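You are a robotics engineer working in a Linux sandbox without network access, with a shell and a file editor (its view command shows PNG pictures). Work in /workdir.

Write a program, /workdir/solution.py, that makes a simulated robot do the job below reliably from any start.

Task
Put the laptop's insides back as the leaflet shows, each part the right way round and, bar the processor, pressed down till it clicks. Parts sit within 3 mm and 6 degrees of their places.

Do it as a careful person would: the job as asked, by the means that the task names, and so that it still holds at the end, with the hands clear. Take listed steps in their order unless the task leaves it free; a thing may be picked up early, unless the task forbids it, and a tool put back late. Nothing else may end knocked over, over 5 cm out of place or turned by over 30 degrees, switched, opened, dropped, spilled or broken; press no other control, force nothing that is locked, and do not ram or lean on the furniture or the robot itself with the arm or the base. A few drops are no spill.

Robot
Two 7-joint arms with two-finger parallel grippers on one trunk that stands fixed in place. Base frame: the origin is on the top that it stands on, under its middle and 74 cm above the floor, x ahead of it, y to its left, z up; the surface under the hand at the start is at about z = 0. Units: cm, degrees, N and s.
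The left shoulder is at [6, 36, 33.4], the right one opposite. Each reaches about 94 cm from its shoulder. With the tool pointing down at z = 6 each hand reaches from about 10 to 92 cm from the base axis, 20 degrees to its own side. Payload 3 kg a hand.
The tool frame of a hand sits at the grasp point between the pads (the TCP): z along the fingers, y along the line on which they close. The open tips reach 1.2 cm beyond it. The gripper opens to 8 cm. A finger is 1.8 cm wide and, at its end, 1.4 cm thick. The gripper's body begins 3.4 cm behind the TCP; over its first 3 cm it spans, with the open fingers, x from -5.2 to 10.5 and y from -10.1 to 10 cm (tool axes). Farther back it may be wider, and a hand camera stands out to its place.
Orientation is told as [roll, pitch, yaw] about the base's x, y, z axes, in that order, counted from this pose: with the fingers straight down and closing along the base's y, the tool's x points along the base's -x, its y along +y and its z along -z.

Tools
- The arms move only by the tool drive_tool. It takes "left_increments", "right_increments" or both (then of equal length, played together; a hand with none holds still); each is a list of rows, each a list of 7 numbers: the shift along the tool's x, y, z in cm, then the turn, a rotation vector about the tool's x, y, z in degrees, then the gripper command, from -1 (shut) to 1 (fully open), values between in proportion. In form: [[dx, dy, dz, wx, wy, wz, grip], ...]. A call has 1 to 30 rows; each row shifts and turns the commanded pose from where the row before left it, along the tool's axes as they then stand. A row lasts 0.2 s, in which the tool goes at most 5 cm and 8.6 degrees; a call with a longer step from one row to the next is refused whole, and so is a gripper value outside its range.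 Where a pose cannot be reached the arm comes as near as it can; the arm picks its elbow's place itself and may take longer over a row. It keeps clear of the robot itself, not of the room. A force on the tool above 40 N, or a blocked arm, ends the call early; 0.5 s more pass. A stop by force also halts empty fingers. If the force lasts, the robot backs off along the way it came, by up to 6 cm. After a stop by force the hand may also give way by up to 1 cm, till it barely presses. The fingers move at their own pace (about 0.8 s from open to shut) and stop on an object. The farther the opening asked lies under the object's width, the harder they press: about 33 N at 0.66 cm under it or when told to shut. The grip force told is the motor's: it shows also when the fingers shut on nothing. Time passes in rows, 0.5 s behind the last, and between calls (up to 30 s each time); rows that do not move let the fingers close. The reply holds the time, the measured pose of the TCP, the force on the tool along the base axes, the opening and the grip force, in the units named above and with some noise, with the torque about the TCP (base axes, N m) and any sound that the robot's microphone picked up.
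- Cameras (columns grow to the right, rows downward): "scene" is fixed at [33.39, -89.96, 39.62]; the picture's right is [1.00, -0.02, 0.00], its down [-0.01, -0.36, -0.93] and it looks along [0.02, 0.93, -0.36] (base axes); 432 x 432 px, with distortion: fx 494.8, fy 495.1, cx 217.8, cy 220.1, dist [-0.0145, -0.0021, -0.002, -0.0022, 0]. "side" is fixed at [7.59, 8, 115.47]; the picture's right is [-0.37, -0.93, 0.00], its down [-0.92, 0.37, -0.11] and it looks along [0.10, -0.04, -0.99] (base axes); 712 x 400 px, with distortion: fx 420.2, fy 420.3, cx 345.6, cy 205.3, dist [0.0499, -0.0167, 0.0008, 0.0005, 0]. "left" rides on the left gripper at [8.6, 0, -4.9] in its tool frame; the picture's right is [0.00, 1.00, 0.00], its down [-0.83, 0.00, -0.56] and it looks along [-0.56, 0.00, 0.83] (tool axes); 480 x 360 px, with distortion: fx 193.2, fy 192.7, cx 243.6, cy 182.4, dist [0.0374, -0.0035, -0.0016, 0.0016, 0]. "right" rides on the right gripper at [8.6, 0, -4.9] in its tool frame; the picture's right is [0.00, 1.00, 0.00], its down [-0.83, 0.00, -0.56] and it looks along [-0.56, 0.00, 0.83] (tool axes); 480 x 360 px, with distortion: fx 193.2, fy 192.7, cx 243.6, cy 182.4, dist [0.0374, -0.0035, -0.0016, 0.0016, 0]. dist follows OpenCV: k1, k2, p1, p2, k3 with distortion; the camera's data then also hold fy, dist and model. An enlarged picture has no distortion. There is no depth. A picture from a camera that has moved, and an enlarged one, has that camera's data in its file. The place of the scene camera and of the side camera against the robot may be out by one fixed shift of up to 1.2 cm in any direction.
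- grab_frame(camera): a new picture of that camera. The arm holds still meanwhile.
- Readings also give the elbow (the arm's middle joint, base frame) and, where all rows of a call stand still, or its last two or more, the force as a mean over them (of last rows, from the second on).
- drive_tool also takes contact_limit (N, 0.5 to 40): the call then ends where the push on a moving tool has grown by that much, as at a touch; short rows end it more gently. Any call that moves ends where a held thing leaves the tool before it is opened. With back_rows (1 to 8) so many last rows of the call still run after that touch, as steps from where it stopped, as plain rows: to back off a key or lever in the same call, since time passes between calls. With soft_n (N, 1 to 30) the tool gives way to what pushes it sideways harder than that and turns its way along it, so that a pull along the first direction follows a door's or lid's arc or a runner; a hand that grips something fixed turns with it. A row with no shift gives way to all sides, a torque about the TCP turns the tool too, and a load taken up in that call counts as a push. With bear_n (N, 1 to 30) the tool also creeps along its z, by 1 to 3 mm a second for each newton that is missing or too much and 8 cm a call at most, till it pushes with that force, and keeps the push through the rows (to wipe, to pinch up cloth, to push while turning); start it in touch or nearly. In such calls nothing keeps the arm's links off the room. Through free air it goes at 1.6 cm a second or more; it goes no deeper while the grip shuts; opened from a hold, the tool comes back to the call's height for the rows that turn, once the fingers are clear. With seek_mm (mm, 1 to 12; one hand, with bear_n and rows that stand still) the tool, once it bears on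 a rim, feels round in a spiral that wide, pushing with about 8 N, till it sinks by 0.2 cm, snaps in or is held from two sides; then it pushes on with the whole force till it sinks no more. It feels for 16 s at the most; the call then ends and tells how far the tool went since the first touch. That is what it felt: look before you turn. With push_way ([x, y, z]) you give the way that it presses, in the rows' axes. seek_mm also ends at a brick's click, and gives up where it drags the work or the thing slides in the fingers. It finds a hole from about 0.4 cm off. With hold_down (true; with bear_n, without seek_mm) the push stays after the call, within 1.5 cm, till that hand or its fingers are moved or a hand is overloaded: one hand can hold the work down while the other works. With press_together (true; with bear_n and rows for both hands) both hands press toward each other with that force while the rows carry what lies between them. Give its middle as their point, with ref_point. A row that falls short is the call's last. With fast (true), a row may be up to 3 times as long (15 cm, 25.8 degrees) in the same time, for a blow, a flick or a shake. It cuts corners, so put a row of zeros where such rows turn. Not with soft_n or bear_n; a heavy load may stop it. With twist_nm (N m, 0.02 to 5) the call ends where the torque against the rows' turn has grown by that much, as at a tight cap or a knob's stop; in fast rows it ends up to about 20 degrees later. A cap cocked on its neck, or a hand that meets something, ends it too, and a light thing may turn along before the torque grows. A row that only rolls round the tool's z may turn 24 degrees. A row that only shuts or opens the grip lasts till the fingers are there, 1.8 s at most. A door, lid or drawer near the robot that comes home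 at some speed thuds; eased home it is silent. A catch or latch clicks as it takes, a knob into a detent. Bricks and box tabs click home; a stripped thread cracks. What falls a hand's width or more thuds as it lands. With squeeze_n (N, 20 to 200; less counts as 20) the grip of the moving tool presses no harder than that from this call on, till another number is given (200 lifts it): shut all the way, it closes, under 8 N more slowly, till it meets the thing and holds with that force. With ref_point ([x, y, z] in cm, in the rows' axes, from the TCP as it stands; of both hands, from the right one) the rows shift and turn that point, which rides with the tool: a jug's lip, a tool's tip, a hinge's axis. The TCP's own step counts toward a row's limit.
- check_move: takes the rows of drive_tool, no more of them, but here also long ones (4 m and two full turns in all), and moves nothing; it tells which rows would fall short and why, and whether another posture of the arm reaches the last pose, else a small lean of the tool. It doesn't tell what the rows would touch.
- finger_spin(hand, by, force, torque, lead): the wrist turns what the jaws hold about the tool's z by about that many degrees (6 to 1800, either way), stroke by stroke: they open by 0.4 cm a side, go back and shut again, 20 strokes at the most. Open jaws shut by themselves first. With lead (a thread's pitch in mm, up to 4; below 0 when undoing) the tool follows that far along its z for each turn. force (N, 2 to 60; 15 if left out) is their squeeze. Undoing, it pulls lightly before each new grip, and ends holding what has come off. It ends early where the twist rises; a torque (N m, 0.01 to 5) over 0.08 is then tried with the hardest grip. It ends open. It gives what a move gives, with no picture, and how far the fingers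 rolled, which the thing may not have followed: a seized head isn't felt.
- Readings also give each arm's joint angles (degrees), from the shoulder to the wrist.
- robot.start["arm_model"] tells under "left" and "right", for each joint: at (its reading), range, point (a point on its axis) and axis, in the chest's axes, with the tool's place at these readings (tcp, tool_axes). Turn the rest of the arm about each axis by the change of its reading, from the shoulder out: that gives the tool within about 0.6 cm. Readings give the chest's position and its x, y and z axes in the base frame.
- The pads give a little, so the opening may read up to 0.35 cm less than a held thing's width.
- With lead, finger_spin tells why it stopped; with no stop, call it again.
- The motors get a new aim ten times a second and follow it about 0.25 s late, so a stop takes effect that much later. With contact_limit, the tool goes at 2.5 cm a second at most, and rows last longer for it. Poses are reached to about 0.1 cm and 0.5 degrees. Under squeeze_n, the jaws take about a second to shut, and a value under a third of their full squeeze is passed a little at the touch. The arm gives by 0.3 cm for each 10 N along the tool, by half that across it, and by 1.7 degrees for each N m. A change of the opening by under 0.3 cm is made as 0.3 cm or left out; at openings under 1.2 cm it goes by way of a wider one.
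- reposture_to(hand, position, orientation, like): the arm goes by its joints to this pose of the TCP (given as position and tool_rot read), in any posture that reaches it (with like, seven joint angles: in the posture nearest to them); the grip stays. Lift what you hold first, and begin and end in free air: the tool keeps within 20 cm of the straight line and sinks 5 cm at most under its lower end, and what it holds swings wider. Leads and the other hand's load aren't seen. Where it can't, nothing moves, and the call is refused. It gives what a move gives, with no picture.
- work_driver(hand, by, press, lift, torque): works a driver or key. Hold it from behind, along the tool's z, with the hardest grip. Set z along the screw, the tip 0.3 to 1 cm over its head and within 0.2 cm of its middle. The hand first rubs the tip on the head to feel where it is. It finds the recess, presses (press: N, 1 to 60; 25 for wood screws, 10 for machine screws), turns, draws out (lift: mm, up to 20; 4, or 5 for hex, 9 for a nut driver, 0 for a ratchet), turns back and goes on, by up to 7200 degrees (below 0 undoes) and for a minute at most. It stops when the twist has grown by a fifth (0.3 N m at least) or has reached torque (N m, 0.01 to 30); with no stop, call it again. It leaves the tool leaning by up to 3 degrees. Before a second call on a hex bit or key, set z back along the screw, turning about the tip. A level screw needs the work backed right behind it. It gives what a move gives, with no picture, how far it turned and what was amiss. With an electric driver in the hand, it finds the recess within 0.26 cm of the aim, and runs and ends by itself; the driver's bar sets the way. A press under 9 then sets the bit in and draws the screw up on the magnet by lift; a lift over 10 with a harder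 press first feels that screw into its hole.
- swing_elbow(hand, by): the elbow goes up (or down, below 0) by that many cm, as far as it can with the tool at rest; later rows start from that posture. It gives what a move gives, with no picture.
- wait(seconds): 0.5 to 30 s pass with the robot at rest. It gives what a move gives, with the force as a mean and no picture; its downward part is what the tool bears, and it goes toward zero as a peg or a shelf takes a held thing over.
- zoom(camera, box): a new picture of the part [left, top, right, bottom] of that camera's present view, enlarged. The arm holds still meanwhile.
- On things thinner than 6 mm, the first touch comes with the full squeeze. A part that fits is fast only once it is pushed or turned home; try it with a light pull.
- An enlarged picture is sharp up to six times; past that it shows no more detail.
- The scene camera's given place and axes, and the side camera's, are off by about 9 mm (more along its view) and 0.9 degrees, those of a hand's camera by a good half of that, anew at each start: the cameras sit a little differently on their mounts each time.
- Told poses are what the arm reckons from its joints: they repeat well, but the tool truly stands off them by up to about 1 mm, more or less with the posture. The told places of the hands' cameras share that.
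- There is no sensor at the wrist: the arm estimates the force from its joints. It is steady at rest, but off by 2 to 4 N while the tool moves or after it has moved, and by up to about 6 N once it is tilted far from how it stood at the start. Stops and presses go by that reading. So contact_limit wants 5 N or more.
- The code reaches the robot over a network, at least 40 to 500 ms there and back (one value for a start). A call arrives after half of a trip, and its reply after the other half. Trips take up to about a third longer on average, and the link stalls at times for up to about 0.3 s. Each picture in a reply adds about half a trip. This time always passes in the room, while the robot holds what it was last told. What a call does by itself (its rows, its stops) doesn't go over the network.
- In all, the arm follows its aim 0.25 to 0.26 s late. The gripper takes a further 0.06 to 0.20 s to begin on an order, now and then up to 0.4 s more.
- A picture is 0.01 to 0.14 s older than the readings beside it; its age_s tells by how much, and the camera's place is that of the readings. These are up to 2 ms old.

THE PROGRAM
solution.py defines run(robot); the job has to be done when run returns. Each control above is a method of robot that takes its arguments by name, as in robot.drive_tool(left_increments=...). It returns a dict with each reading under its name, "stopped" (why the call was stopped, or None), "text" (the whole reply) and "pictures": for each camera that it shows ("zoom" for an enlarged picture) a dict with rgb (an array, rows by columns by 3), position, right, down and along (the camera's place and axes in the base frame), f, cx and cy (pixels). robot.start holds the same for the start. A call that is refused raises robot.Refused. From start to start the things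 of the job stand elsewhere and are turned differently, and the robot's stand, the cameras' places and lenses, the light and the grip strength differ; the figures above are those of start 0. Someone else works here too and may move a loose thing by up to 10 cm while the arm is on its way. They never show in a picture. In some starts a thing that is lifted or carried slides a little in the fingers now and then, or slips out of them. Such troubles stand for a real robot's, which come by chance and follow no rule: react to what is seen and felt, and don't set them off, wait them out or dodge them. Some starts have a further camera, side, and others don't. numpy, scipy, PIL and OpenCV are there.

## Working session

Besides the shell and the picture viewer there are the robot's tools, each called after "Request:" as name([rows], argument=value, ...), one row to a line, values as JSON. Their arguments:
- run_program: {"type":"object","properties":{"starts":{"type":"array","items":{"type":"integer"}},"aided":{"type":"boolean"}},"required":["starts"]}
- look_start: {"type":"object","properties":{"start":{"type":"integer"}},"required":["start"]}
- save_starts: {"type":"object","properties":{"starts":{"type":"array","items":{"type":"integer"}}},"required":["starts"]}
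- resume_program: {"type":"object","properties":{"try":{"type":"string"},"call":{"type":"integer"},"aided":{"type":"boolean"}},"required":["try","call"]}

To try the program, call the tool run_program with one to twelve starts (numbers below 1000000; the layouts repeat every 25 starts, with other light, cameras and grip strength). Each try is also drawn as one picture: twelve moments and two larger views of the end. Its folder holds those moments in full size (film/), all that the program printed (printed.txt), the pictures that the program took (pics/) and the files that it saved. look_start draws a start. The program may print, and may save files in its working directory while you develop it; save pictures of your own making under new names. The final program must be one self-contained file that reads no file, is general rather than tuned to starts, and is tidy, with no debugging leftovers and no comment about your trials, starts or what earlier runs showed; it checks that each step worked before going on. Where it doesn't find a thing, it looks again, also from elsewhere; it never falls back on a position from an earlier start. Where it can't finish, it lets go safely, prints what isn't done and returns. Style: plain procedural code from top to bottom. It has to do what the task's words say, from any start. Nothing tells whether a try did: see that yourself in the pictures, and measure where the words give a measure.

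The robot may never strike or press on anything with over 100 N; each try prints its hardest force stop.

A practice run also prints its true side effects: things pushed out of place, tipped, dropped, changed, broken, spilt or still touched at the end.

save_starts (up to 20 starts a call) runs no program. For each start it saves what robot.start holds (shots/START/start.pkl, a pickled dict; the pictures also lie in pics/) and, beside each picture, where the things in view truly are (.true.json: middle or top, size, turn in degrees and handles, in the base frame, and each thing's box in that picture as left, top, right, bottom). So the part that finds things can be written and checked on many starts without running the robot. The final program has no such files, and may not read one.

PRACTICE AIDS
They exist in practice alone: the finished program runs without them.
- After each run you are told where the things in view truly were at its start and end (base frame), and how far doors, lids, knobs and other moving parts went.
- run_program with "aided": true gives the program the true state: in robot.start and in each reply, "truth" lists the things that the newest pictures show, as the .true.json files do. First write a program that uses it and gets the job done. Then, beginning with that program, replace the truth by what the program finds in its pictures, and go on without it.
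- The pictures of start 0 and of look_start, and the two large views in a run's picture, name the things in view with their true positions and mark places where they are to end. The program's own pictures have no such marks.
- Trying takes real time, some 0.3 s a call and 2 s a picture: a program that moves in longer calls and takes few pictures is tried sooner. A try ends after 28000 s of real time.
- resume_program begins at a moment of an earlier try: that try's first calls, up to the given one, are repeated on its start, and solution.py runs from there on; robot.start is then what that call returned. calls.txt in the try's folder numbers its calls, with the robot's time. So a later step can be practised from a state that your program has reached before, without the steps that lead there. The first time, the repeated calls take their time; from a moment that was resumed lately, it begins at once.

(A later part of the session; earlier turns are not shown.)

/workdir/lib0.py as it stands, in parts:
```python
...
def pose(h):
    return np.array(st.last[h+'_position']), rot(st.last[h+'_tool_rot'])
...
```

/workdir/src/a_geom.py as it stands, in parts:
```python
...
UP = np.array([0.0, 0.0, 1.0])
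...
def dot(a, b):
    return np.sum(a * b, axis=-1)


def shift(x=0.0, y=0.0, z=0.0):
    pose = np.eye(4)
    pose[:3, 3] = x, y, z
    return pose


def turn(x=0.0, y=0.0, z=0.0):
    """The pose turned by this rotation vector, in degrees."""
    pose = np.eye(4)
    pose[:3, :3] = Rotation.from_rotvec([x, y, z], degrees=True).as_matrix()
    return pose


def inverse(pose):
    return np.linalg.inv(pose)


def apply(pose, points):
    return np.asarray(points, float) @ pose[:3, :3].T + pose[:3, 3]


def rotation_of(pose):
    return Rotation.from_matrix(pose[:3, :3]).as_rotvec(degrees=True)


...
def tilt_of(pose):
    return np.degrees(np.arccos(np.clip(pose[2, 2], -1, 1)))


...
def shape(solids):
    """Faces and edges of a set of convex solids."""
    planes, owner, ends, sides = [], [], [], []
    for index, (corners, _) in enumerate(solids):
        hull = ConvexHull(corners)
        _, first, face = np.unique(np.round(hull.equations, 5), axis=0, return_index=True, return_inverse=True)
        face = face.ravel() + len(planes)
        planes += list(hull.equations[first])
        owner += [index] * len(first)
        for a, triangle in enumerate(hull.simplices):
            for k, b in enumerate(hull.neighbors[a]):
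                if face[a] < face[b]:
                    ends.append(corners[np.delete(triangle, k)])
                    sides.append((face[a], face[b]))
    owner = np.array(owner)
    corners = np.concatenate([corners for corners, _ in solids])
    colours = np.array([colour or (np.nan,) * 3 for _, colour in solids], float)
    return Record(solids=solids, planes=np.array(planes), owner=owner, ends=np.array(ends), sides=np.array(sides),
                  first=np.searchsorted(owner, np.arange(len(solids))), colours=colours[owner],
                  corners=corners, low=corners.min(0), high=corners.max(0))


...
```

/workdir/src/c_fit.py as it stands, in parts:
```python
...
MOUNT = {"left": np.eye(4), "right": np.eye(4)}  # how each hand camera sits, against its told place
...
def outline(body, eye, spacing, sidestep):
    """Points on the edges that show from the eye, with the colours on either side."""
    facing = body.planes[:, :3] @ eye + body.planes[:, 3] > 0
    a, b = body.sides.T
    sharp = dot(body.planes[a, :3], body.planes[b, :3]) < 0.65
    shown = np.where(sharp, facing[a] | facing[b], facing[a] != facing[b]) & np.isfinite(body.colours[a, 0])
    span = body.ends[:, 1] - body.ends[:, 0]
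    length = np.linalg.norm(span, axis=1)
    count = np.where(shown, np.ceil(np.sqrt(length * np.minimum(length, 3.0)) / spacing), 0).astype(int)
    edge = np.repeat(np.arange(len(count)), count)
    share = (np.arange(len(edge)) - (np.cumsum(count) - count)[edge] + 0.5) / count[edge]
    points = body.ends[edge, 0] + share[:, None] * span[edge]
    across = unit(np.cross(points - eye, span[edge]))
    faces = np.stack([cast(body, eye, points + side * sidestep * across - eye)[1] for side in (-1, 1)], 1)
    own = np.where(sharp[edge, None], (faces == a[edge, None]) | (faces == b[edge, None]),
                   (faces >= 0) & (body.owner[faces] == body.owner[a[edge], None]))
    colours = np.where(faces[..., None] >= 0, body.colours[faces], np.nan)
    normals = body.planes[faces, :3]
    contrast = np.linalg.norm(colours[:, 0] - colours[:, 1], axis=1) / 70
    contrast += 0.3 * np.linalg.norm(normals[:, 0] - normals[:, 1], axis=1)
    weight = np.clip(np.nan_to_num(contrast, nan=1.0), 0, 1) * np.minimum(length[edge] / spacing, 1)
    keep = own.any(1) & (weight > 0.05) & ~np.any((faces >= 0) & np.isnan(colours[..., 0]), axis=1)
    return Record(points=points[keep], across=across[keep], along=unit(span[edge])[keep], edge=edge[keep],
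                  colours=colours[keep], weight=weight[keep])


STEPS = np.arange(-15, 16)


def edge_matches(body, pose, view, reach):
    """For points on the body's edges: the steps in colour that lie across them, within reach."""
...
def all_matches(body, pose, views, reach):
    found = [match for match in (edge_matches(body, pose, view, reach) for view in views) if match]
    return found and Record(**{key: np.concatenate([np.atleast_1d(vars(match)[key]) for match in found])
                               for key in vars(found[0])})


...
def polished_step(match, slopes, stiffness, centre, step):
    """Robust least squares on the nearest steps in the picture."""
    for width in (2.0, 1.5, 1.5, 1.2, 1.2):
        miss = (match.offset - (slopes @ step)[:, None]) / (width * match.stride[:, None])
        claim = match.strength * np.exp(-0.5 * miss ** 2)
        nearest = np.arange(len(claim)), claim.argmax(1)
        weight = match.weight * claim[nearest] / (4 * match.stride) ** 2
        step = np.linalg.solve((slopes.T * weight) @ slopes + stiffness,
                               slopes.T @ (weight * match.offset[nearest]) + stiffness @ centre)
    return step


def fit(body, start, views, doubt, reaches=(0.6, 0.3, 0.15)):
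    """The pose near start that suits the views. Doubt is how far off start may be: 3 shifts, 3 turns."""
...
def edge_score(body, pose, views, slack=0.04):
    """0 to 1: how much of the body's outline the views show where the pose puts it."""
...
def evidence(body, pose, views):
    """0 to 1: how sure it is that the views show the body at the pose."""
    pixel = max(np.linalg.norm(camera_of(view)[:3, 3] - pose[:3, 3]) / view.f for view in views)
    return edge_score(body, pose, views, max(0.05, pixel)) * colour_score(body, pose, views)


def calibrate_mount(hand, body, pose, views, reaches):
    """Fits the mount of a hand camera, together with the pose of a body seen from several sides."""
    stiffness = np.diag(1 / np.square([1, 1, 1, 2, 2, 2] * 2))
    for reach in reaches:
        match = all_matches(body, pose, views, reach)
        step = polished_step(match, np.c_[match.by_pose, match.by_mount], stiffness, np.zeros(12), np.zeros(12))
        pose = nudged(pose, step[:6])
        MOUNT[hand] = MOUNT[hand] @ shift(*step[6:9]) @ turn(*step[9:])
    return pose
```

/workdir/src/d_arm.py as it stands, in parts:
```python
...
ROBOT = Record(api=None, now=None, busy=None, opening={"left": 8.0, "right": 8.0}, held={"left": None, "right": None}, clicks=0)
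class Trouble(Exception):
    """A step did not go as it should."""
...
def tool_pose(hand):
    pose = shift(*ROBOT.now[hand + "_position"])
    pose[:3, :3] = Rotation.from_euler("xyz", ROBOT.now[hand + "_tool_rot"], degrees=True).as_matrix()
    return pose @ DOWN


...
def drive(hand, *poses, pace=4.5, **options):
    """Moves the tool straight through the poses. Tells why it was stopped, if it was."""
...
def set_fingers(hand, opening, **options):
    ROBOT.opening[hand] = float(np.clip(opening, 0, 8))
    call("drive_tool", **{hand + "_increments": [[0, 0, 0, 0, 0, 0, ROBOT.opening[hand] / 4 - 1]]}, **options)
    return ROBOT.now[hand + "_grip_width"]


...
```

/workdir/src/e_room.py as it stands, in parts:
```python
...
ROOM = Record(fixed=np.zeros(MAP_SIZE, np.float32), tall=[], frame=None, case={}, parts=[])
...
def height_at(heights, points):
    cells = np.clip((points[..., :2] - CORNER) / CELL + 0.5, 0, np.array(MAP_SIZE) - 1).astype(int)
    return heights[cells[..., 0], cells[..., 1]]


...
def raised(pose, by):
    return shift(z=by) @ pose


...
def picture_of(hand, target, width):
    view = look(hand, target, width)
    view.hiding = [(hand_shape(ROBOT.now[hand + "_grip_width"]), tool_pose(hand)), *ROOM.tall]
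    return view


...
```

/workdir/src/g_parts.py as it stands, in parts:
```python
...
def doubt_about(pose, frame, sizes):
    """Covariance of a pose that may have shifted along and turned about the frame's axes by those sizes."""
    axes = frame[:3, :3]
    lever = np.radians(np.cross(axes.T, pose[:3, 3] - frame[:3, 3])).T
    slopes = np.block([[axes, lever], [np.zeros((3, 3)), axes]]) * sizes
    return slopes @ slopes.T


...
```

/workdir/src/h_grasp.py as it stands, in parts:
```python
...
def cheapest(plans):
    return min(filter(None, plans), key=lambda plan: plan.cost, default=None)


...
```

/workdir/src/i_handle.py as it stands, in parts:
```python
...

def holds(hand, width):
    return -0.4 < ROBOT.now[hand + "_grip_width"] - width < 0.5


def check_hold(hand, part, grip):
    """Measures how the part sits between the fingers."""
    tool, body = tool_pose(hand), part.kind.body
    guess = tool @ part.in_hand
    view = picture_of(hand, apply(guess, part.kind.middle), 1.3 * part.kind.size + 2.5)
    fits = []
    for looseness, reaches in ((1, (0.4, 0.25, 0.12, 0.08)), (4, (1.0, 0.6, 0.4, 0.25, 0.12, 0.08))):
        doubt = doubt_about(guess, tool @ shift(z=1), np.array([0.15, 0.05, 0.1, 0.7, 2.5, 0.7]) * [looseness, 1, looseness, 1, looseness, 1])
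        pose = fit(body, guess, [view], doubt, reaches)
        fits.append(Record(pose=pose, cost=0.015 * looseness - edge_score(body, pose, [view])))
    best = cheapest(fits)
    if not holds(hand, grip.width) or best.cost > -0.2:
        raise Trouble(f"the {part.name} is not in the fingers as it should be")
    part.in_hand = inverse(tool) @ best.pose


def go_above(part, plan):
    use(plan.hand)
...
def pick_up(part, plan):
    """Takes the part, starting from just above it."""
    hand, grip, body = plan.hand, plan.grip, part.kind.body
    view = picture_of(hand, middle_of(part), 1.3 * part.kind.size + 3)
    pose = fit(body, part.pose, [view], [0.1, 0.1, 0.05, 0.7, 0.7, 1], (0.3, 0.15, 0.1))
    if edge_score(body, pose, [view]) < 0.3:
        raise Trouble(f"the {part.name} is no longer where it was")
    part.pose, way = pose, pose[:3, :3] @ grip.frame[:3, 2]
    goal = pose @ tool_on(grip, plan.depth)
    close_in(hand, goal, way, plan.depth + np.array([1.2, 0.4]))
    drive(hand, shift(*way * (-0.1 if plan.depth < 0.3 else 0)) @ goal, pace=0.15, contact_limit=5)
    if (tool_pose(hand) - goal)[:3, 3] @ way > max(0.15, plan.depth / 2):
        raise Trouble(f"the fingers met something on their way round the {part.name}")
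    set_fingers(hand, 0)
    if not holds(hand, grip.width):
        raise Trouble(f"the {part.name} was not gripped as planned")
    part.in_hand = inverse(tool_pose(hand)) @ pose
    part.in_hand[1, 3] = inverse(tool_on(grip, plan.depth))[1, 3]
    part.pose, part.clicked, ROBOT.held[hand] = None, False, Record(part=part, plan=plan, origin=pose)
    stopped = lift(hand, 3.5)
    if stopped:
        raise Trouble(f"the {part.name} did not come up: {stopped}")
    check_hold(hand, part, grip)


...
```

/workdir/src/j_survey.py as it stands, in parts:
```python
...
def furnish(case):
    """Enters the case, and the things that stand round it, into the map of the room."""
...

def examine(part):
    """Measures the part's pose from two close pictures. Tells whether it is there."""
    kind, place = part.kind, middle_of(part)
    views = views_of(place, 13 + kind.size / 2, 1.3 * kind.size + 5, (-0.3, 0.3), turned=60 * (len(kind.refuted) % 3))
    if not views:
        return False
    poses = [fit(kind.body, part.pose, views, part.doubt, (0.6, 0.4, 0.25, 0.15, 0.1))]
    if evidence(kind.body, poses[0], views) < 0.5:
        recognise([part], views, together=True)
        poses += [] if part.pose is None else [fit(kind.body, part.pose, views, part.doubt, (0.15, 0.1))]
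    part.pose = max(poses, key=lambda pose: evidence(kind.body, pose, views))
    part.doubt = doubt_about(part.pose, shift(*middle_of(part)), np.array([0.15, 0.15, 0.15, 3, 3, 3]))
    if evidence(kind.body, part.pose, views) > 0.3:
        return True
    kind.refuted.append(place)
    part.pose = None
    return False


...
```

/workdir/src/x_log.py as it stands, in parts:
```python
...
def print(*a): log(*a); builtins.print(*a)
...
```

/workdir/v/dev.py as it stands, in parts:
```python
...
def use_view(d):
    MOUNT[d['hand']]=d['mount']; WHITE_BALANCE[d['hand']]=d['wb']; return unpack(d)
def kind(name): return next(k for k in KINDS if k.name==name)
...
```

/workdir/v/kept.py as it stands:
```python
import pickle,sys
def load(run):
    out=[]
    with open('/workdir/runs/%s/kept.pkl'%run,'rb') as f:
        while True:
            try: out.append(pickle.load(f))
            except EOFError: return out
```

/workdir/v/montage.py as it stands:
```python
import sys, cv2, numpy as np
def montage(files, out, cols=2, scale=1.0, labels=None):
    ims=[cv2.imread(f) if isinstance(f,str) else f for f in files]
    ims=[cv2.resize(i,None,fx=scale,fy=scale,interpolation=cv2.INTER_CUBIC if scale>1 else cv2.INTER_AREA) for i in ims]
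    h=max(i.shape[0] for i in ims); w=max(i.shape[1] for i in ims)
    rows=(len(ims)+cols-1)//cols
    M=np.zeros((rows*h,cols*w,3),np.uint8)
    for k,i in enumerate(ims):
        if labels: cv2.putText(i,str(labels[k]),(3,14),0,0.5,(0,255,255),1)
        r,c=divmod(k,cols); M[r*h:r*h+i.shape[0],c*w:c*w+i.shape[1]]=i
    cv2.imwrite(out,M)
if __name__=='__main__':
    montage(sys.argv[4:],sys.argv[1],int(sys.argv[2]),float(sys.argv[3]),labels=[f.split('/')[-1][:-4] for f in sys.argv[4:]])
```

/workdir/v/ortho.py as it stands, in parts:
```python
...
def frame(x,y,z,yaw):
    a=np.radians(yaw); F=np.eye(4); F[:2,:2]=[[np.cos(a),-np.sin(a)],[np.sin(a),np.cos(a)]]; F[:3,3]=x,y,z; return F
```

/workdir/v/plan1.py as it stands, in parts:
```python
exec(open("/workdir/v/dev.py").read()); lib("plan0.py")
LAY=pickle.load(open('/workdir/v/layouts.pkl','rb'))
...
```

View /tmp/a.png

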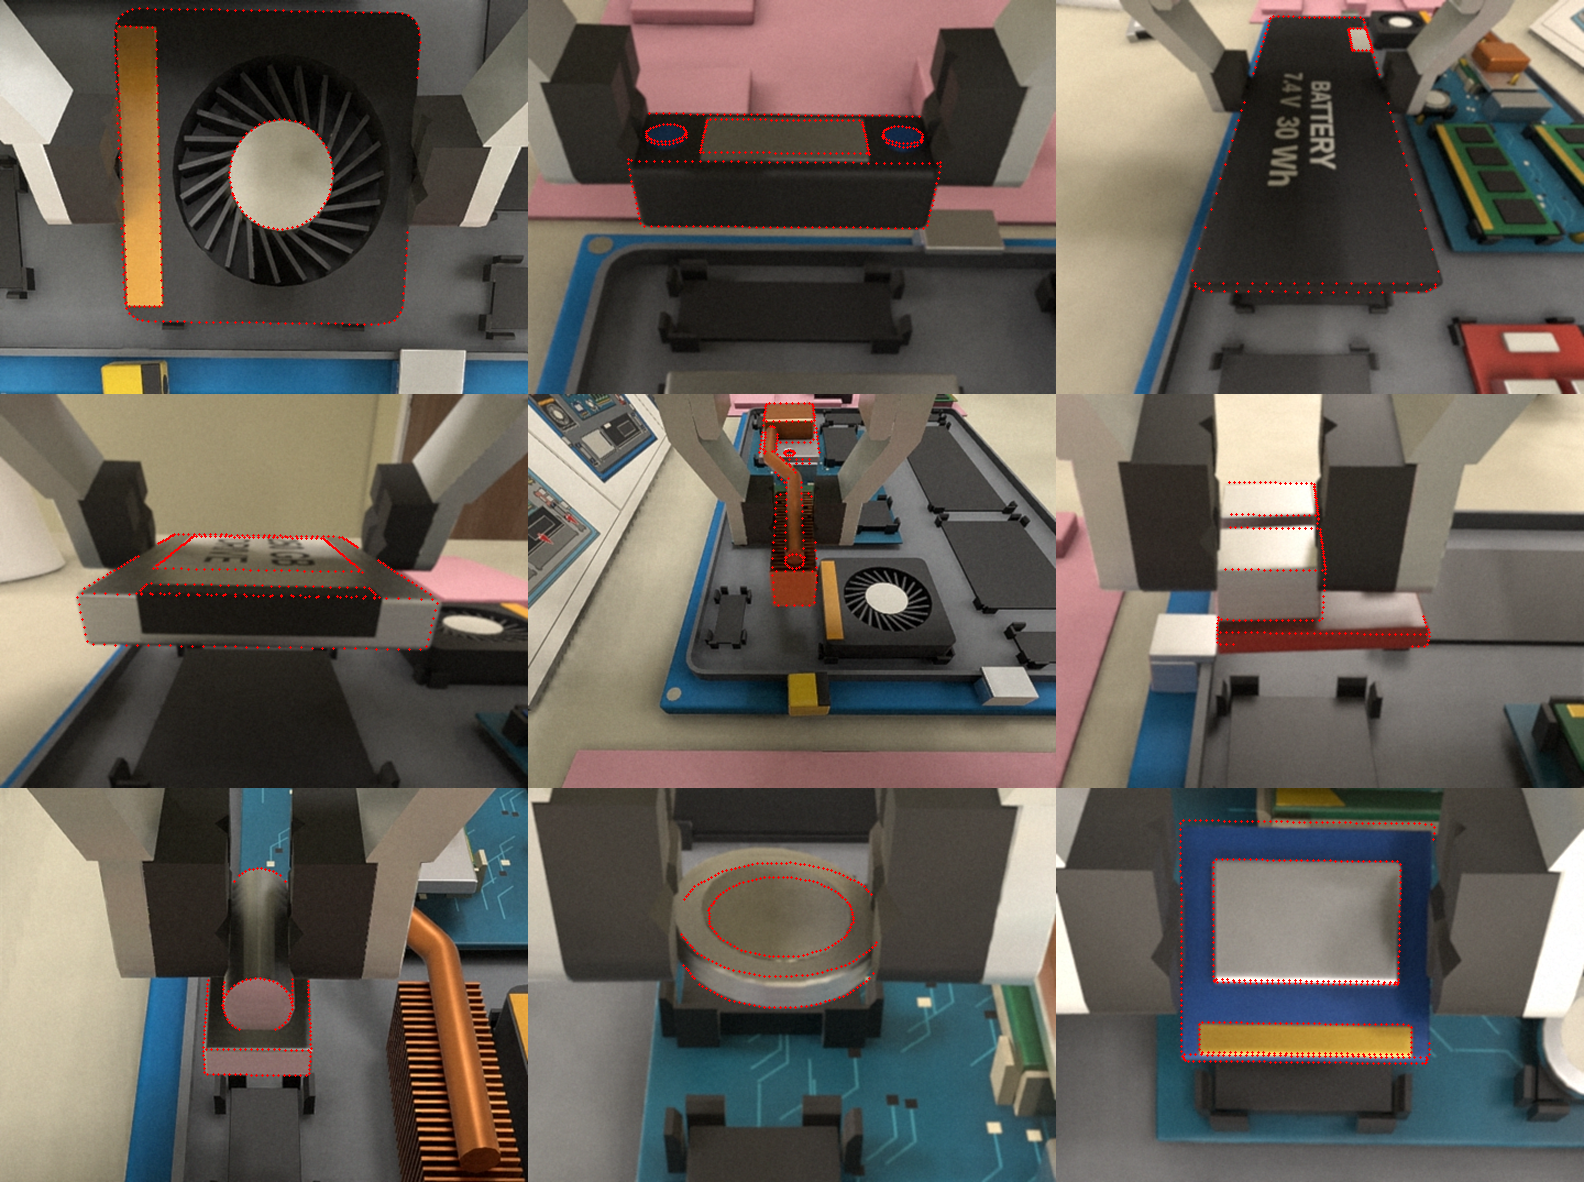

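```bash
cd /workdir && cp -r src old/src_0245 && python3 - <<'E'
import re
def sub(f,a,b,n=1):
    s=open(f).read(); assert s.count(a)>=1,(f,a); assert n!=1 or s.count(a)==1,(f,a,s.count(a)); open(f,'w').write(s.replace(a,b))
sub('src/a_geom.py','''    return Record(solids=solids,''','''    rounding = np.array([min(0.1 * np.ptp(corners, axis=0).min(), 0.12) for corners, _ in solids])
    return Record(solids=solids, rounding=rounding[owner],''')
sub('src/a_geom.py',''' planes=np.array(planes), owner=owner, ends=np.array(ends), sides=np.array(sides),
                  first=''',''' planes=np.array(planes), owner=owner, ends=np.array(ends),
                  sides=np.array(sides), first=''')
sub('src/c_fit.py','''    keep = own.any(1)''','''    slant_a, slant_b = dot(body.planes[a[edge], :3], across), dot(body.planes[b[edge], :3], across)
    inset = (sharp & (facing[a] != facing[b]))[edge] * body.rounding[a[edge]] * np.maximum(np.abs(slant_a + slant_b) - 1, 0)
    points -= (inset * np.sign(slant_a + slant_b))[:, None] * across
    keep = own.any(1)''')
sub('src/c_fit.py','''    found = [match for match in (edge_matches(body, pose, view, reach) for view in views) if match]
''','''    found = [match for match in (edge_matches(body, pose, view, reach) for view in views) if match]
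    for index, match in enumerate(found):
        match.group = match.edge + index * len(body.ends)
''')
sub('src/c_fit.py','''    """Robust least squares on the nearest steps in the picture."""''','''    """Robust least squares on the nearest steps in the picture. No edge counts as surer than the shape itself."""''')
sub('src/c_fit.py','''(4 * match.stride) ** 2
''','''(4 * match.stride) ** 2
        weight /= 1 + np.bincount(match.group, weight)[match.group] * SHAPE_DOUBT ** 2
''')
sub('src/c_fit.py','STEPS = np.arange(-15, 16)','STEPS = np.arange(-15, 16)\nSHAPE_DOUBT = 0.02')
sub('src/c_fit.py','''of a body seen from several sides."""
    stiffness = np.diag(1 / np.square([1, 1, 1, 2, 2, 2] * 2))''','''of a body on the table that is seen from several sides."""
    stiffness = np.diag(1 / np.square([1, 1, 0.005, 2, 2, 2, 1, 1, 1, 2, 2, 2]))''')
sub('src/c_fit.py','''        step = polished_step(match, np.c_[match.by_pose, match.by_mount], stiffness, np.zeros(12), np.zeros(12))''','''        centre = np.r_[0, 0, -pose[2, 3], np.zeros(9)]
        step = polished_step(match, np.c_[match.by_pose, match.by_mount], stiffness, centre, np.zeros(12))''')
E
cat > /tmp/t2.py <<'E'
exec(open('/workdir/v/dev.py').read())
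import sys
for run in ['028_start0','028_start7','028_start10']:
  K=load(run)
  prev=None
  for k in K:
    if k[0]!='hold' or k[1] not in sys.argv[1:]: continue
    v=use_view(k[4][0]); body=kind(k[1]).body; tool=v.tool
    out=[]
    for dx in (0,):
        guess=k[3]
        doubt=doubt_about(guess,tool@shift(z=1),np.array([0.6,0.05,0.4,0.7,10,0.7]))
        p=fit(body,guess,[v],doubt,(0.4,0.25,0.12,0.08,0.08))
        print(run,k[1],k[2],(inverse(tool)@guess)[:3,3],(inverse(tool)@p)[:3,3],rotation_of(inverse(tool)@p@inverse(inverse(tool)@guess)),'%.2f %.2f'%(edge_score(body,guess,[v]),edge_score(body,p,[v])))
E
export OMP_NUM_THREADS=1 OPENBLAS_NUM_THREADS=1; python3 /tmp/t2.py 'power jack' 'coin cell' speaker
```

```text
028_start0 coin cell 304 [-0.13 -0.01  1.23] [-0.27 -0.02  1.32] [-0.01 -1.61 -0.  ] 0.46 0.47
028_start0 coin cell 307 [-0.13 -0.02  1.25] [-0.32 -0.03  1.37] [ 0.02 -2.51  0.  ] 0.48 0.53
028_start0 power jack 583 [-0.6  -0.02  1.83] [-0.5  -0.01  1.77] [-0.02 -1.14 -0.01] 0.64 0.70
028_start0 power jack 586 [-0.69  0.07  1.9 ] [-0.54  0.08  1.81] [-0.11 -0.24  0.07] 0.68 0.71
028_start0 power jack 610 [-0.45  0.08  1.83] [-0.27  0.08  1.69] [-0.02 -5.04  0.04] 0.50 0.65
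028_start0 power jack 613 [-0.36  0.1   1.79] [-0.36  0.1   1.87] [-0.04  1.4   0.01] 0.51 0.58
028_start0 speaker 745 [0.09 0.   1.67] [ 0.15 -0.    1.68] [-0.   -0.5   0.02] 0.41 0.57
028_start0 speaker 748 [0.21 0.01 1.63] [0.2  0.   1.62] [ 0.02 -4.75  0.  ] 0.44 0.58
028_start0 speaker 788 [-0.29  0.01  1.61] [-0.24  0.01  1.6 ] [ 0.02  1.24 -0.01] 0.62 0.65
028_start0 speaker 791 [-0.31  0.01  1.63] [-0.24  0.01  1.6 ] [ 0.04  0.96 -0.  ] 0.66 0.70
028_start7 coin cell 286 [-0.07 -0.05  1.32] [ 0.   -0.05  1.27] [ 0.02 -0.58 -0.01] 0.58 0.62
028_start7 coin cell 289 [-0.04 -0.04  1.34] [ 0.06 -0.04  1.26] [-0.02 -0.03  0.  ] 0.63 0.65
028_start7 power jack 557 [-0.1   0.01  2.09] [-0.06  0.01  2.07] [ 0.03 -2.32 -0.01] 0.56 0.66
028_start7 power jack 560 [-0.06 -0.01  2.13] [ 0.16 -0.02  1.99] [ 0.19 -2.2  -0.12] 0.58 0.70
028_start7 power jack 584 [-0.25  0.04  1.77] [-0.26  0.04  1.72] [ 0.08 -7.64 -0.  ] 0.56 0.57
028_start7 power jack 587 [-0.27  0.06  1.76] [-0.23  0.06  1.84] [0.06 3.83 0.02] 0.62 0.57
028_start7 power jack 609 [-0.43 -0.02  1.91] [-0.39 -0.02  1.84] [ 0.02 -1.47  0.  ] 0.68 0.69
028_start7 power jack 612 [-0.46 -0.04  1.92] [-0.34 -0.04  1.8 ] [ 0.07 -1.53 -0.03] 0.60 0.66
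028_start7 power jack 634 [-0.5   0.04  1.9 ] [-0.21  0.03  1.66] [ 0.13 -4.46 -0.04] 0.45 0.59
028_start7 power jack 637 [-0.41  0.04  1.87] [-0.11  0.03  1.64] [ 0.07 -3.29 -0.01] 0.53 0.72
028_start7 power jack 659 [-0.4  -0.03  1.99] [-0.15 -0.06  1.8 ] [ 0.03 -0.48  0.01] 0.51 0.63
028_start7 power jack 662 [-0.4  -0.05  1.99] [-0.12 -0.07  1.79] [ 0.03 -0.19 -0.01] 0.49 0.56
028_start7 power jack 684 [-0.26 -0.07  1.9 ] [-0.1  -0.07  1.75] [ 0.04 -3.27 -0.02] 0.57 0.71
028_start7 power jack 687 [-0.26 -0.06  1.9 ] [-0.05 -0.06  1.73] [ 0.09 -3.06 -0.09] 0.60 0.71
028_start7 power jack 709 [-0.04 -0.03  1.64] [ 0.11 -0.03  1.59] [ 0.04  2.21 -0.07] 0.56 0.67
028_start7 power jack 712 [-0.03 -0.04  1.67] [ 0.04 -0.04  1.66] [-0.04 -0.95 -0.02] 0.60 0.70
028_start7 speaker 846 [-0.03 -0.02  1.6 ] [ 0.01 -0.02  1.57] [-0.15 -2.63  0.09] 0.61 0.66
028_start7 speaker 849 [-0.07 -0.07  1.58] [ 0.06 -0.08  1.52] [-0.06  0.77  0.06] 0.66 0.73
028_start7 speaker 887 [-0.78 -0.04  1.64] [-0.68 -0.04  1.61] [0.01 1.37 0.01] 0.73 0.75
028_start7 speaker 890 [-0.68 -0.09  1.77] [-0.68 -0.09  1.77] [ 0.04 -0.03 -0.03] 0.79 0.79
028_start10 coin cell 385 [0.19 0.01 1.31] [0.19 0.   1.32] [-0.11 -1.92  0.01] 0.55 0.60
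028_start10 coin cell 388 [0.17 0.05 1.27] [0.2  0.06 1.24] [-0.07 -0.91  0.01] 0.56 0.57
028_start10 coin cell 522 [ 0.73 -0.02  1.35] [ 0.81 -0.02  1.28] [-0.09 -0.28  0.04] 0.57 0.56
028_start10 coin cell 525 [0.76 0.03 1.38] [0.82 0.04 1.33] [-0.1  -0.34  0.06] 0.57 0.57
```

```bash
cd /workdir && cat > v/ed.py <<'E'
def sub(f,a,b,n=1):
    f='/workdir/src/'+f
    s=open(f).read(); assert s.count(a)>=1,(f,a); assert n!=1 or s.count(a)==1,(f,a,s.count(a)); open(f,'w').write(s.replace(a,b))
def replace_def(f,name,new):
    """replaces a top-level function by new text"""
    import re
    f='/workdir/src/'+f; s=open(f).read()
    m=re.search(r'^def %s\(.*?(?=^\S|\Z)(?<=\n)'%name,s,re.S|re.M)
    i=s.index('def %s('%name) if s.startswith('def %s('%name) else s.index('\ndef %s('%name)+1
    m=re.search(r'\n\n\n(?=\S)',s[i:]); j=i+m.start()+1 if m else len(s)
    open(f,'w').write(s[:i]+new.strip('\n')+'\n'+s[j:] if new.strip() else s[:i-2]+s[j:])
E
python3 - <<'E'
import sys; sys.path.insert(0,'v')
from ed import *
replace_def('i_handle.py','holds','''
def holds(hand, width):
    opening = ROBOT.now[hand + "_grip_width"]
    return -0.4 < opening - width < 0.5 and opening > ROBOT.opening[hand] + 0.12
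''')
replace_def('i_handle.py','check_hold','''
def check_hold(hand, part, grip):
    """Measures how the part sits between the fingers, in which it may have slid down or swung."""
    tool, body = tool_pose(hand), part.kind.body
    guess = tool @ part.in_hand
    view = picture_of(hand, apply(guess, part.kind.middle), 1.3 * part.kind.size + 2.5)
    still = doubt_about(guess, tool @ shift(z=1), np.array([0.06, 0.05, 0.06, 0.7, 2, 0.7]))
    slid = doubt_about(guess, tool @ shift(z=1), np.array([0.15, 0.05, 0.15, 0.7, 10, 0.7])) + np.diag([0, 0, 0.2, 0, 0, 0])
    fits = []
    for doubt, reaches, cost in ((still, (0.3, 0.2, 0.12, 0.08), 0), (slid, (1.0, 0.6, 0.4, 0.25, 0.12, 0.08), 0.1)):
        pose = fit(body, guess, [view], doubt, reaches)
        fits.append(Record(pose=pose, cost=cost - edge_score(body, pose, [view])))
    best = cheapest(fits)
    if not holds(hand, grip.width) or best.cost > -0.18:
        raise Trouble(f"the {part.name} is not in the fingers as it should be")
    part.in_hand = inverse(tool) @ best.pose
''')
sub('i_handle.py','''    drive(hand, shift(*way * (-0.1 if plan.depth < 0.3 else 0)) @ goal, pace=0.15, contact_limit=5)
''','''    shallow = min(plan.depth, grip.height) < 0.4
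    drive(hand, shift(*way * (-0.2 if shallow else 0)) @ goal, pace=0.12, contact_limit=5)
''')
sub('i_handle.py','''    set_fingers(hand, 0)
    if not holds''','''    set_fingers(hand, grip.width - 0.38 if shallow else 0)
    if not holds''')
sub('i_handle.py','''    pose = fit(body, part.pose, [view], [0.1, 0.1, 0.05, 0.7, 0.7, 1], (0.3, 0.15, 0.1))''','''    pose = fit(body, part.pose, [view], [0.1, 0.1, 0.03, 0.3, 0.3, 1], (0.3, 0.15, 0.1))''')
sub('j_survey.py','''def examine(part):''','''def levelled(kind, pose, views):
    """The pose set level on the ground below it, if that suits the views as well."""
    axis = np.abs(pose[2, :3]).argmax()
    up = pose[:3, axis] * np.sign(pose[2, axis])
    middle = shift(*apply(pose, kind.middle))
    level = middle @ turn(*np.degrees(np.cross(up, UP))) @ inverse(middle) @ pose
    points = apply(level, kind.points)
    ground = np.percentile(height_at(ROOM.fixed, points), 70)
    if up[2] < 0.99 or ground > 1 or abs(ground - points[:, 2].min()) > 0.25:
        return pose
    level = fit(kind.body, raised(level, ground - points[:, 2].min()), views, [0.2, 0.2, 0.005, 0.02, 0.02, 3], (0.15, 0.1))
    return level if evidence(kind.body, level, views) > 0.9 * evidence(kind.body, pose, views) else pose


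def examine(part):''')
sub('j_survey.py','''    part.pose = max(poses, key=lambda pose: evidence(kind.body, pose, views))
''','''    part.pose = levelled(kind, max(poses, key=lambda pose: evidence(kind.body, pose, views)), views)
''')
E
cat > /tmp/t3.py <<'E'
exec(open('/workdir/v/dev.py').read())
for run in ['028_start0','028_start6','028_start7','028_start10']:
  K=load(run)
  furnish(K[0][3])
  for k in K:
    if k[0]!='examine' or k[3] is None: continue
    V=[use_view(d) for d in k[4]]; kd=kind(k[1])
    dz=[c[3][2,3] for c in K if c[0]=='case' and c[1]==V[0].hand][0]
    MOUNT[V[0].hand]=np.eye(4)@MOUNT[V[0].hand]
    for v in V: v.told=raised(v.told,-dz)
    p=raised(k[3],-dz)
    if abs(p[1,3]-ROOM.frame[1,3])<17 and 24<p[0,3]<48: continue
    p=fit(kd.body,p,V,[.15,.15,.15,3,3,3],(0.25,0.15,0.1))
    q=levelled(kd,p,V)
    print(run[4:],k[1],apply(p,kd.middle),'tilt %.1f ev %.2f'%(tilt_of(p),evidence(kd.body,p,V)),'' if q is p else 'LEVEL %s %.2f'%(apply(q,kd.middle),evidence(kd.body,q,V)))
E
export OMP_NUM_THREADS=1 OPENBLAS_NUM_THREADS=1; python3 /tmp/t3.py
```

```text
start0 main board [55.43 33.05  1.34] tilt 3.5 ev 0.49 
start0 processor [22.9  -0.08  0.74] tilt 15.5 ev 0.72 
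start0 cooling fan [24.3  43.06  1.22] tilt 7.0 ev 0.60 
start0 heat sink [36.04 52.23  0.89] tilt 5.8 ev 0.59 
start0 coin cell [ 34.76 -36.74   0.41] tilt 2.7 ev 0.72 LEVEL [ 34.76 -36.73   0.37] 0.72
start0 coin cell [ 35.02 -36.99   0.36] tilt 2.3 ev 0.71 LEVEL [ 35.02 -36.99   0.36] 0.71
start0 coin cell [ 34.58 -38.2    0.35] tilt 3.4 ev 0.68 LEVEL [ 34.59 -38.21   0.37] 0.71
start0 radio card [ 31.46 -25.08   0.92] tilt 1.1 ev 0.61 LEVEL [ 31.46 -25.1    1.01] 0.58
start0 memory stick [ 24.62 -20.09   0.88] tilt 0.4 ev 0.68 
start0 memory stick [ 24.63 -30.26   0.92] tilt 0.7 ev 0.59 LEVEL [ 24.61 -30.25   1.  ] 0.57
start0 lid hinge [ 29.05 -22.11   0.61] tilt 0.7 ev 0.63 LEVEL [ 29.02 -22.09   0.82] 0.63
start0 lid hinge [ 38.93 -44.33   0.46] tilt 1.6 ev 0.66 LEVEL [ 38.95 -44.39   0.62] 0.71
start0 port board [ 33.33 -31.75   1.26] tilt 15.7 ev 0.53 
start0 power jack [41.99 20.92  1.51] tilt 1.3 ev 0.66 LEVEL [41.98 20.92  1.53] 0.66
start0 flat battery [ 46.4  -33.14   1.04] tilt 4.4 ev 0.74 
start0 hard drive [11.92 21.67  0.39] tilt 0.3 ev 0.68 LEVEL [11.92 21.67  0.41] 0.67
start0 speaker [ 37.68 -19.47   0.8 ] tilt 1.5 ev 0.67 LEVEL [ 37.67 -19.48   0.78] 0.66
start0 speaker [ 38.91 -22.77   1.38] tilt 1.1 ev 0.67 LEVEL [ 38.91 -22.78   1.38] 0.67
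start6 main board [48.67 16.32  1.66] tilt 0.3 ev 0.54 LEVEL [48.67 16.31  1.67] 0.54
start6 processor [ 22.66 -23.04   0.61] tilt 14.0 ev 0.34 
start6 processor [ 22.66 -23.06   0.58] tilt 14.1 ev 0.01 
start6 processor [ 16.9  -28.9    0.13] tilt 1.1 ev 0.76 LEVEL [ 16.9  -28.89   0.12] 0.76
start6 processor [ 16.91 -28.89   0.1 ] tilt 1.3 ev 0.80 LEVEL [ 16.9  -28.88   0.11] 0.81
start6 processor [ 16.9  -28.9    0.18] tilt 1.9 ev 0.75 LEVEL [ 16.9  -28.89   0.12] 0.70
start6 processor [ 16.91 -28.9    0.11] tilt 1.7 ev 0.76 LEVEL [ 16.91 -28.89   0.11] 0.75
start6 processor [ 16.9  -28.9    0.12] tilt 1.0 ev 0.74 LEVEL [ 16.9  -28.9    0.12] 0.74
start6 processor [ 16.91 -28.89   0.11] tilt 1.3 ev 0.72 LEVEL [ 16.92 -28.89   0.11] 0.72
start6 processor [ 16.91 -28.9    0.1 ] tilt 1.3 ev 0.80 LEVEL [ 16.91 -28.89   0.11] 0.79
start7 main board [45.89 23.49  1.64] tilt 0.2 ev 0.55 LEVEL [45.89 23.49  1.67] 0.58
start7 processor [ 53.19 -38.45   0.26] tilt 4.3 ev 0.69 
start7 cooling fan [20.29 18.82  1.02] tilt 6.7 ev 0.58 
start7 heat sink [35.09 21.56  1.29] tilt 1.1 ev 0.53 LEVEL [35.09 21.57  1.38] 0.51
start7 coin cell [ 32.96 -46.84   0.69] tilt 17.9 ev 0.67 
start7 radio card [ 31.74 -35.09   0.91] tilt 1.8 ev 0.63 LEVEL [ 31.74 -35.1    1.01] 0.60
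start7 memory stick [ 24.66 -40.23   0.88] tilt 0.1 ev 0.80 
start7 memory stick [ 24.66 -30.04   0.9 ] tilt 0.2 ev 0.74 
start7 lid hinge [ 49.85 -37.5    1.32] tilt 0.8 ev 0.74 LEVEL [ 49.83 -37.5    1.42] 0.70
start7 lid hinge [ 18.73 -17.45   0.44] tilt 1.1 ev 0.66 LEVEL [ 18.74 -17.49   0.62] 0.65
start7 port board [ 31.46 -41.54   1.27] tilt 0.3 ev 0.58 
start7 power jack [61.29 25.18  0.63] tilt 5.7 ev 0.57 LEVEL [61.31 25.14  0.62] 0.66
start7 flat battery [ 41.85 -53.87   0.38] tilt 0.6 ev 0.81 LEVEL [ 41.85 -53.86   0.46] 0.73
start7 hard drive [ 9.62 21.29  0.32] tilt 0.2 ev 0.68 
start7 hard drive [14.07 13.66  0.33] tilt 0.3 ev 0.75 LEVEL [14.06 13.65  0.41] 0.69
start7 speaker [ 39.   -27.53   1.42] tilt 1.1 ev 0.58 LEVEL [ 38.99 -27.52   1.38] 0.57
start7 speaker [ 39.8  -34.48   0.79] tilt 0.5 ev 0.60 LEVEL [ 39.8  -34.48   0.78] 0.60
start10 main board [47.9  42.76  1.48] tilt 5.2 ev 0.53 
start10 processor [18.04 -5.1   0.14] tilt 1.7 ev 0.74 LEVEL [18.04 -5.11  0.12] 0.75
start10 cooling fan [15.61 19.64  0.64] tilt 0.1 ev 0.64 LEVEL [15.61 19.65  0.56] 0.60
start10 cooling fan [12.26 15.3   0.51] tilt 1.3 ev 0.31 LEVEL [12.26 15.31  0.55] 0.31
start10 cooling fan [12.01 15.05  0.61] tilt 0.4 ev 0.62 LEVEL [11.99 15.06  0.56] 0.60
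start10 heat sink [18.15  6.75  1.08] tilt 0.4 ev 0.59 
start10 coin cell [ 39.59 -35.93   0.34] tilt 2.5 ev 0.73 LEVEL [ 39.59 -35.93   0.36] 0.72
start10 coin cell [ 38.75 -35.96   0.31] tilt 3.8 ev 0.75 LEVEL [ 38.75 -35.96   0.36] 0.71
start10 coin cell [ 38.98 -36.26   0.28] tilt 4.4 ev 0.74 LEVEL [ 38.98 -36.25   0.36] 0.73
start10 coin cell [ 40.97 -39.77   0.13] tilt 1.9 ev 0.75 LEVEL [ 40.98 -39.77   0.16] 0.74
start10 coin cell [ 40.72 -39.77   0.11] tilt 1.0 ev 0.72 LEVEL [ 40.71 -39.76   0.16] 0.72
start10 coin cell [ 39.75 -41.07   0.04] tilt 6.1 ev 0.60 LEVEL [ 39.74 -41.09   0.17] 0.54
```

```bash
cd /workdir && python3 - <<'E'
import sys; sys.path.insert(0,'v')
from ed import *
sub('j_survey.py','''    points = apply(level, kind.points)
    ground = np.percentile(height_at(ROOM.fixed, points), 70)
    if up[2] < 0.99 or ground > 1 or abs(ground - points[:, 2].min()) > 0.25:
        return pose
    level = fit(kind.body, raised(level, ground - points[:, 2].min()), views, [0.2, 0.2, 0.005, 0.02, 0.02, 3], (0.15, 0.1))
    return level if evidence(kind.body, level, views) > 0.9 * evidence''','''    ground = np.percentile(height_at(ROOM.fixed, apply(level, kind.points)), 70)
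    rise = ground - apply(level, kind.body.corners)[:, 2].min()
    if up[2] < 0.99 or ground > 1 or abs(rise) > 0.25:
        return pose
    level = fit(kind.body, raised(level, rise), views, [0.2, 0.2, 0.005, 0.02, 0.02, 3], (0.15, 0.1))
    return level if evidence(kind.body, level, views) > 0.87 * evidence''')
E
cat v/plan0.py | head -40; grep -m3 -A12 '"processor"' shots/6/pics/*side*.true.json shots/6/pics/*scene*.true.json 2>/dev/null | tr -d ' \n' | cut -c1-500; grep -m2 "check row" runs/028_start6/log.txt; grep -m1 -A3 check_move runs/028_start6/calls.txt | cut -c1-300
```

```text
exec(open("/workdir/v/dev.py").read()); lib("find1.py")
ROBOT.busy='right'
KIND={k.name:k for k in KINDS}
import os
def scene(n):
    f='/tmp/scene%d.pkl'%n
    for h in HANDS: ROOM.case[h]=MOUNTS[n][h][1]
    furnish(nudged(ROOM.case["left"], difference(ROOM.case["right"], ROOM.case["left"]) / 2))
    ROOM.parts=[new_part(k,s) for k in KINDS for s in k.seats]
    for t,p in TR[n]:
        q=[x for x in ROOM.parts if x.name==t['name'] and x.pose is None]
        if q: q[0].pose=p; q[0].t=t
if __name__=='__main__':
  for n in map(int,sys.argv[1:]):
    scene(n); print(n,ROOM.frame[:2,3])
    for p in ROOM.parts:
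        if p.pose is not None:
            t=time.time(); maps=height_maps(p); g=ways_to_pick(p,maps); a=plan_to_seat(p,g,maps)
            b=plan_aside(p,g,maps) if not a or a.cost>5 else None
            if not a or a.cost>5: print('    ',p.name,middle_of(p),p.t['centre'],'tilt %.0f'%tilt_of(p.pose),len(g),a and (a.hand,a.grip.pitch,'%.1f'%a.cost,'%.2f'%a.drop),b and (b.hand,b.grip.pitch,'%.1f'%b.cost,b.goal[:3,3],round(tilt_of(b.goal))),[o.name for o in in_the_way(p)])
        p.pose=seat_poses('left',p)[0]; p.seated=True
shots/6/pics/000_side.true.json:{"time_s":0.0,"things":[{"name":"processor","centre":[22.6,-23.1,0.8],"size":[3.5,3.5,0.4],"yaw":-50.0,"tilt":14,"foot_top_z":[0.0,1.5],"box":[379,194,397,212]},{"name":"mainboard","centre":[48.7,16.3,1.7],"size":[17.0,10.5,1.8],"yaw":134.0,"tilt":0,"foot_top_z":[0.8,2.6],"box":[176,135,244,205]},{"name":"coolingfan","centre":[24.4,16.1,1.4],"size":[5.6,5.6,1.1],"yaw":175.0,"tilt":0,"foot_top_z":[0.8,1.9],"box":[225,238,253,267]},{"name":"harddrive","centre":[14.2
     check row 26: the arm would meet the robot's body; short by 1.8 cm and 3.0 degrees; no clear posture reaches the las
     check row 27: the arm would meet the robot's body; short by 1.3 cm and 0.0 degrees; no clear posture reaches the las
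1 0.2 s check_move
2 5.4 s drive_tool
3 5.7 s check_move
4 8.2 s drive_tool
```

```bash
cd /workdir && cat ex1.py; tail -50 runs/019_start9/log.txt | cut -c1-170 | awk 'NR%3==0'; head -40 runs/019_start9/log.txt | cut -c1-170; cat v/find1.py | head -30
```

```text
def run(robot):
    st.robot=robot; note(robot.start)
    out={}
    h='right'
    F0=np.zeros(3)
    def reg(want,grip=-1):
        e=want-(np.array(st.last[h+'_force'])-F0)
        d=-e/26; n=np.linalg.norm(d)
        if n>0.4: d*=0.4/n
        p,R=pose(h)
        return note(robot.drive_tool(right_increments=[[*map(float,R.T@d/3),0,0,0,grip]]*3))
    R=rot((0,-8,0))
    edge=np.array([0.9,0,1.2])
    u=np.array([1.,0,0])
    for y in (11.0,13.05):
        c=np.array([47.95,y,1.2])-R@edge
        move(h,c+[0,0,3],R,-1); move(h,c+[0,0,0.5],R,-1)
        down(h,1,-1,lim=5,step=0.05)
        for f in (5,5,20,35,35,35,20,5,5): brief(reg(np.array([0,0,f])),h)
        if y==11: shift(h,[0,0,3],-1,step=1)
    for i in range(3): reg(np.array([0,0,27.]))
    for i in range(14):
        r=reg(np.array([0,0,27.])-u*25)
        if r['stopped']: brief(r,h); break
        r=note(robot.wait(seconds=5))
        brief(r,h); print(tr('processor'))
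    reg(np.array([0,0,15.]));reg(np.array([0,0,5.]));reg(np.array([0,0,0.]));shift(h,[0,0,4],-1,step=1)
    move(h,*cam_pose([46,13,15]))
    out['a']=zoom_at(h,[46,13,1],110)
    pickle.dump(out,open('ex1.pkl','wb'))
[([41.8, 11.4, 1.1], -125.0, 0, [0.9, 1.2])]
107.3 [42.78, 11.99, 2.44] [0.3, 0.2, 0.6] F [-18.2, -8.1, 26.5] w 0.0 22.5  []
[([42.8, 11.9, 1.1], -125.0, 0, [0.9, 1.2])]
230.5 [43.94, 12.53, 2.45] [0.4, 0.2, 0.6] F [-17.8, -6.2, 25.1] w 0.0 23.2  []
[([43.7, 12.3, 1.1], -126.0, 0, [0.9, 1.2])]
353.7 [44.97, 12.98, 2.43] [0.4, 0.2, 0.5] F [-17.8, -6.1, 24.6] w 0.0 22.9  []
[([44.6, 12.7, 1.1], -127.0, 0, [0.9, 1.2])]
476.6 [45.82, 13.23, 2.43] [0.6, 0.2, 0.5] F [-21.0, -0.2, 26.4] w 0.0 23.1  []
[([45.3, 12.8, 1.1], -128.0, 0, [0.9, 1.2])]
599.8 [46.3, 13.21, 2.44] [0.6, 0.2, 0.7] F [-24.6, -2.2, 28.3] w 0.0 22.8  []
[([45.5, 12.8, 1.1], -128.0, 0, [0.9, 1.2])]
722.7 [46.3, 13.21, 2.44] [0.6, 0.2, 0.7] F [-24.5, -2.3, 28.3] w 0.0 22.6  []
[([45.5, 12.8, 1.1], -128.0, 0, [0.9, 1.2])]
9.5 [41.68, 11.44, 2.48] [0.4, -0.1, 0.4] F [-0.2, 0.5, 0.2] w 0.0 22.2 stopped in row 13 (right  []
25.2 [41.73, 11.48, 2.45] [0.3, -0.1, 0.4] F [-13.4, -8.5, 30.4] w 0.0 22.6  []
[([41.8, 11.4, 1.1], -125.0, 0, [0.9, 1.2])]
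66.3 [42.39, 11.79, 2.44] [0.3, 0.1, 0.6] F [-16.7, -6.6, 24.9] w 0.0 22.5  []
[([42.1, 11.6, 1.1], -125.0, 0, [0.9, 1.2])]
107.3 [42.78, 11.99, 2.44] [0.3, 0.2, 0.6] F [-18.2, -8.1, 26.5] w 0.0 22.5  []
[([42.5, 11.7, 1.1], -125.0, 0, [0.9, 1.2])]
148.3 [43.13, 12.13, 2.45] [0.3, 0.2, 0.6] F [-17.5, -5.9, 25.6] w 0.0 22.6  []
[([42.8, 11.9, 1.1], -125.0, 0, [0.9, 1.2])]
189.3 [43.52, 12.35, 2.43] [0.3, 0.2, 0.6] F [-18.2, -8.3, 26.6] w 0.0 22.3  []
[([43.1, 12.0, 1.1], -125.0, 0, [0.9, 1.2])]
230.5 [43.94, 12.53, 2.45] [0.4, 0.2, 0.6] F [-17.8, -6.2, 25.1] w 0.0 23.2  []
[([43.5, 12.2, 1.1], -126.0, 0, [0.9, 1.2])]
271.7 [44.33, 12.69, 2.45] [0.4, 0.2, 0.6] F [-17.6, -6.2, 24.8] w 0.0 22.6  []
[([43.7, 12.3, 1.1], -126.0, 0, [0.9, 1.2])]
312.9 [44.66, 12.87, 2.45] [0.3, 0.3, 0.6] F [-19.6, -7.4, 25.4] w 0.0 23.4  []
[([44.0, 12.4, 1.1], -126.0, 0, [0.9, 1.2])]
353.7 [44.97, 12.98, 2.43] [0.4, 0.2, 0.5] F [-17.8, -6.1, 24.6] w 0.0 22.9  []
[([44.3, 12.6, 1.1], -127.0, 0, [0.9, 1.2])]
394.7 [45.31, 13.12, 2.43] [0.3, 0.3, 0.5] F [-20.4, -8.2, 27.0] w 0.0 22.7  []
[([44.6, 12.7, 1.1], -127.0, 0, [0.9, 1.2])]
435.7 [45.58, 13.25, 2.43] [0.6, 0.2, 0.5] F [-17.8, 0.1, 23.8] w 0.0 22.7  []
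[([44.8, 12.8, 1.1], -127.0, 0, [0.9, 1.2])]
476.6 [45.82, 13.23, 2.43] [0.6, 0.2, 0.5] F [-21.0, -0.2, 26.4] w 0.0 23.1  []
[([45.1, 12.8, 1.1], -128.0, 0, [0.9, 1.2])]
517.6 [46.07, 13.22, 2.44] [0.6, 0.2, 0.5] F [-20.7, -0.1, 26.6] w 0.0 22.8  []
[([45.3, 12.8, 1.1], -128.0, 0, [0.9, 1.2])]
558.6 [46.3, 13.21, 2.44] [0.6, 0.2, 0.6] F [-21.8, -0.3, 27.1] w 0.0 22.6  []
[([45.5, 12.8, 1.1], -128.0, 0, [0.9, 1.2])]
599.8 [46.3, 13.21, 2.44] [0.6, 0.2, 0.7] F [-24.6, -2.2, 28.3] w 0.0 22.8  []
[([45.5, 12.8, 1.1], -128.0, 0, [0.9, 1.2])]
640.8 [46.3, 13.2, 2.45] [0.7, 0.2, 0.7] F [-21.2, 2.5, 24.4] w 0.0 22.6  []
[([45.5, 12.8, 1.1], -128.0, 0, [0.9, 1.2])]
681.8 [46.3, 13.2, 2.45] [0.7, 0.2, 0.7] F [-21.3, 2.5, 24.5] w 0.0 22.8  []
[([45.5, 12.8, 1.1], -128.0, 0, [0.9, 1.2])]
722.7 [46.3, 13.21, 2.44] [0.6, 0.2, 0.7] F [-24.5, -2.3, 28.3] w 0.0 22.6  []
[([45.5, 12.8, 1.1], -128.0, 0, [0.9, 1.2])]
763.9 [46.3, 13.2, 2.45] [0.7, 0.2, 0.7] F [-21.3, 2.6, 24.6] w 0.0 22.6  []
[([45.5, 12.8, 1.1], -128.0, 0, [0.9, 1.2])]
789.2 [45.67, 12.71, 5.83] [0.4, -0.1, 0.4] F [-1.3, 0.6, -2.7] w 0.0 23.1  []
exec(open("/workdir/v/dev.py").read()); lib("find0.py")
TR=pickle.load(open('/workdir/v/trueposes.pkl','rb'))
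TALL=shape(SURROUNDINGS); BODY=shape(ROBOT_BODY)
def survey_views(n):
    d,F=prepare(n); vs=[fixed(v,n) for v in d['survey']]
    for v in vs: v.hiding+=[(TALL,F),(BODY,np.eye(4))]
    return d,F,vs
ORDER=sorted(KINDS,key=lambda k:(k.name in('lid hinge','coin cell','power jack'),-k.size))
if __name__=='__main__':
  for n in map(int,sys.argv[1:]):
    d,F,vs=survey_views(n); t0=time.time(); out=[]
    taken=np.zeros(MAP_SIZE,'f4'); stamp(taken,shape([s for s in CASE if s[1]==STEEL]),F)
    for k in ORDER:
        S=sightings(k,vs,[np.eye(4)],cv2.dilate(taken,np.ones((5,5)))); T=[t for t in d['truth'] if t['name']==k.name]; T2=[t for t,_ in d['close'] if t['name']==k.name]
        def near(s,t): return np.linalg.norm((s.place-t['centre'])[:2])<1.2 and abs((heading_of(s.pose@DOWN)[0]-t['yaw']+k.period/2)%k.period-k.period/2)<20
        line='%-13s'%k.name; bad=False
        for i,s in enumerate(S[:len(k.seats)+1]):
            ok=any(near(s,t) for t in T+T2)
            line+=' %s%.2f/%.2f'%('T' if ok else 'F',s.score,s.first)+('' if ok else str(s.place[:2].round()))
            if i<len(k.seats):
                bad|=not ok or s.score<0.35
                stamp(taken,shape(BOARD[1:2]) if k.name=='main board' else k.body,s.pose)
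        if bad: print(n,line,[(t['centre'],t['yaw'],t['tilt']) for t in T+[u for u in T2 if u['centre'] not in [t['centre'] for t in T]]])
    print('time %.0f'%(time.time()-t0))
```

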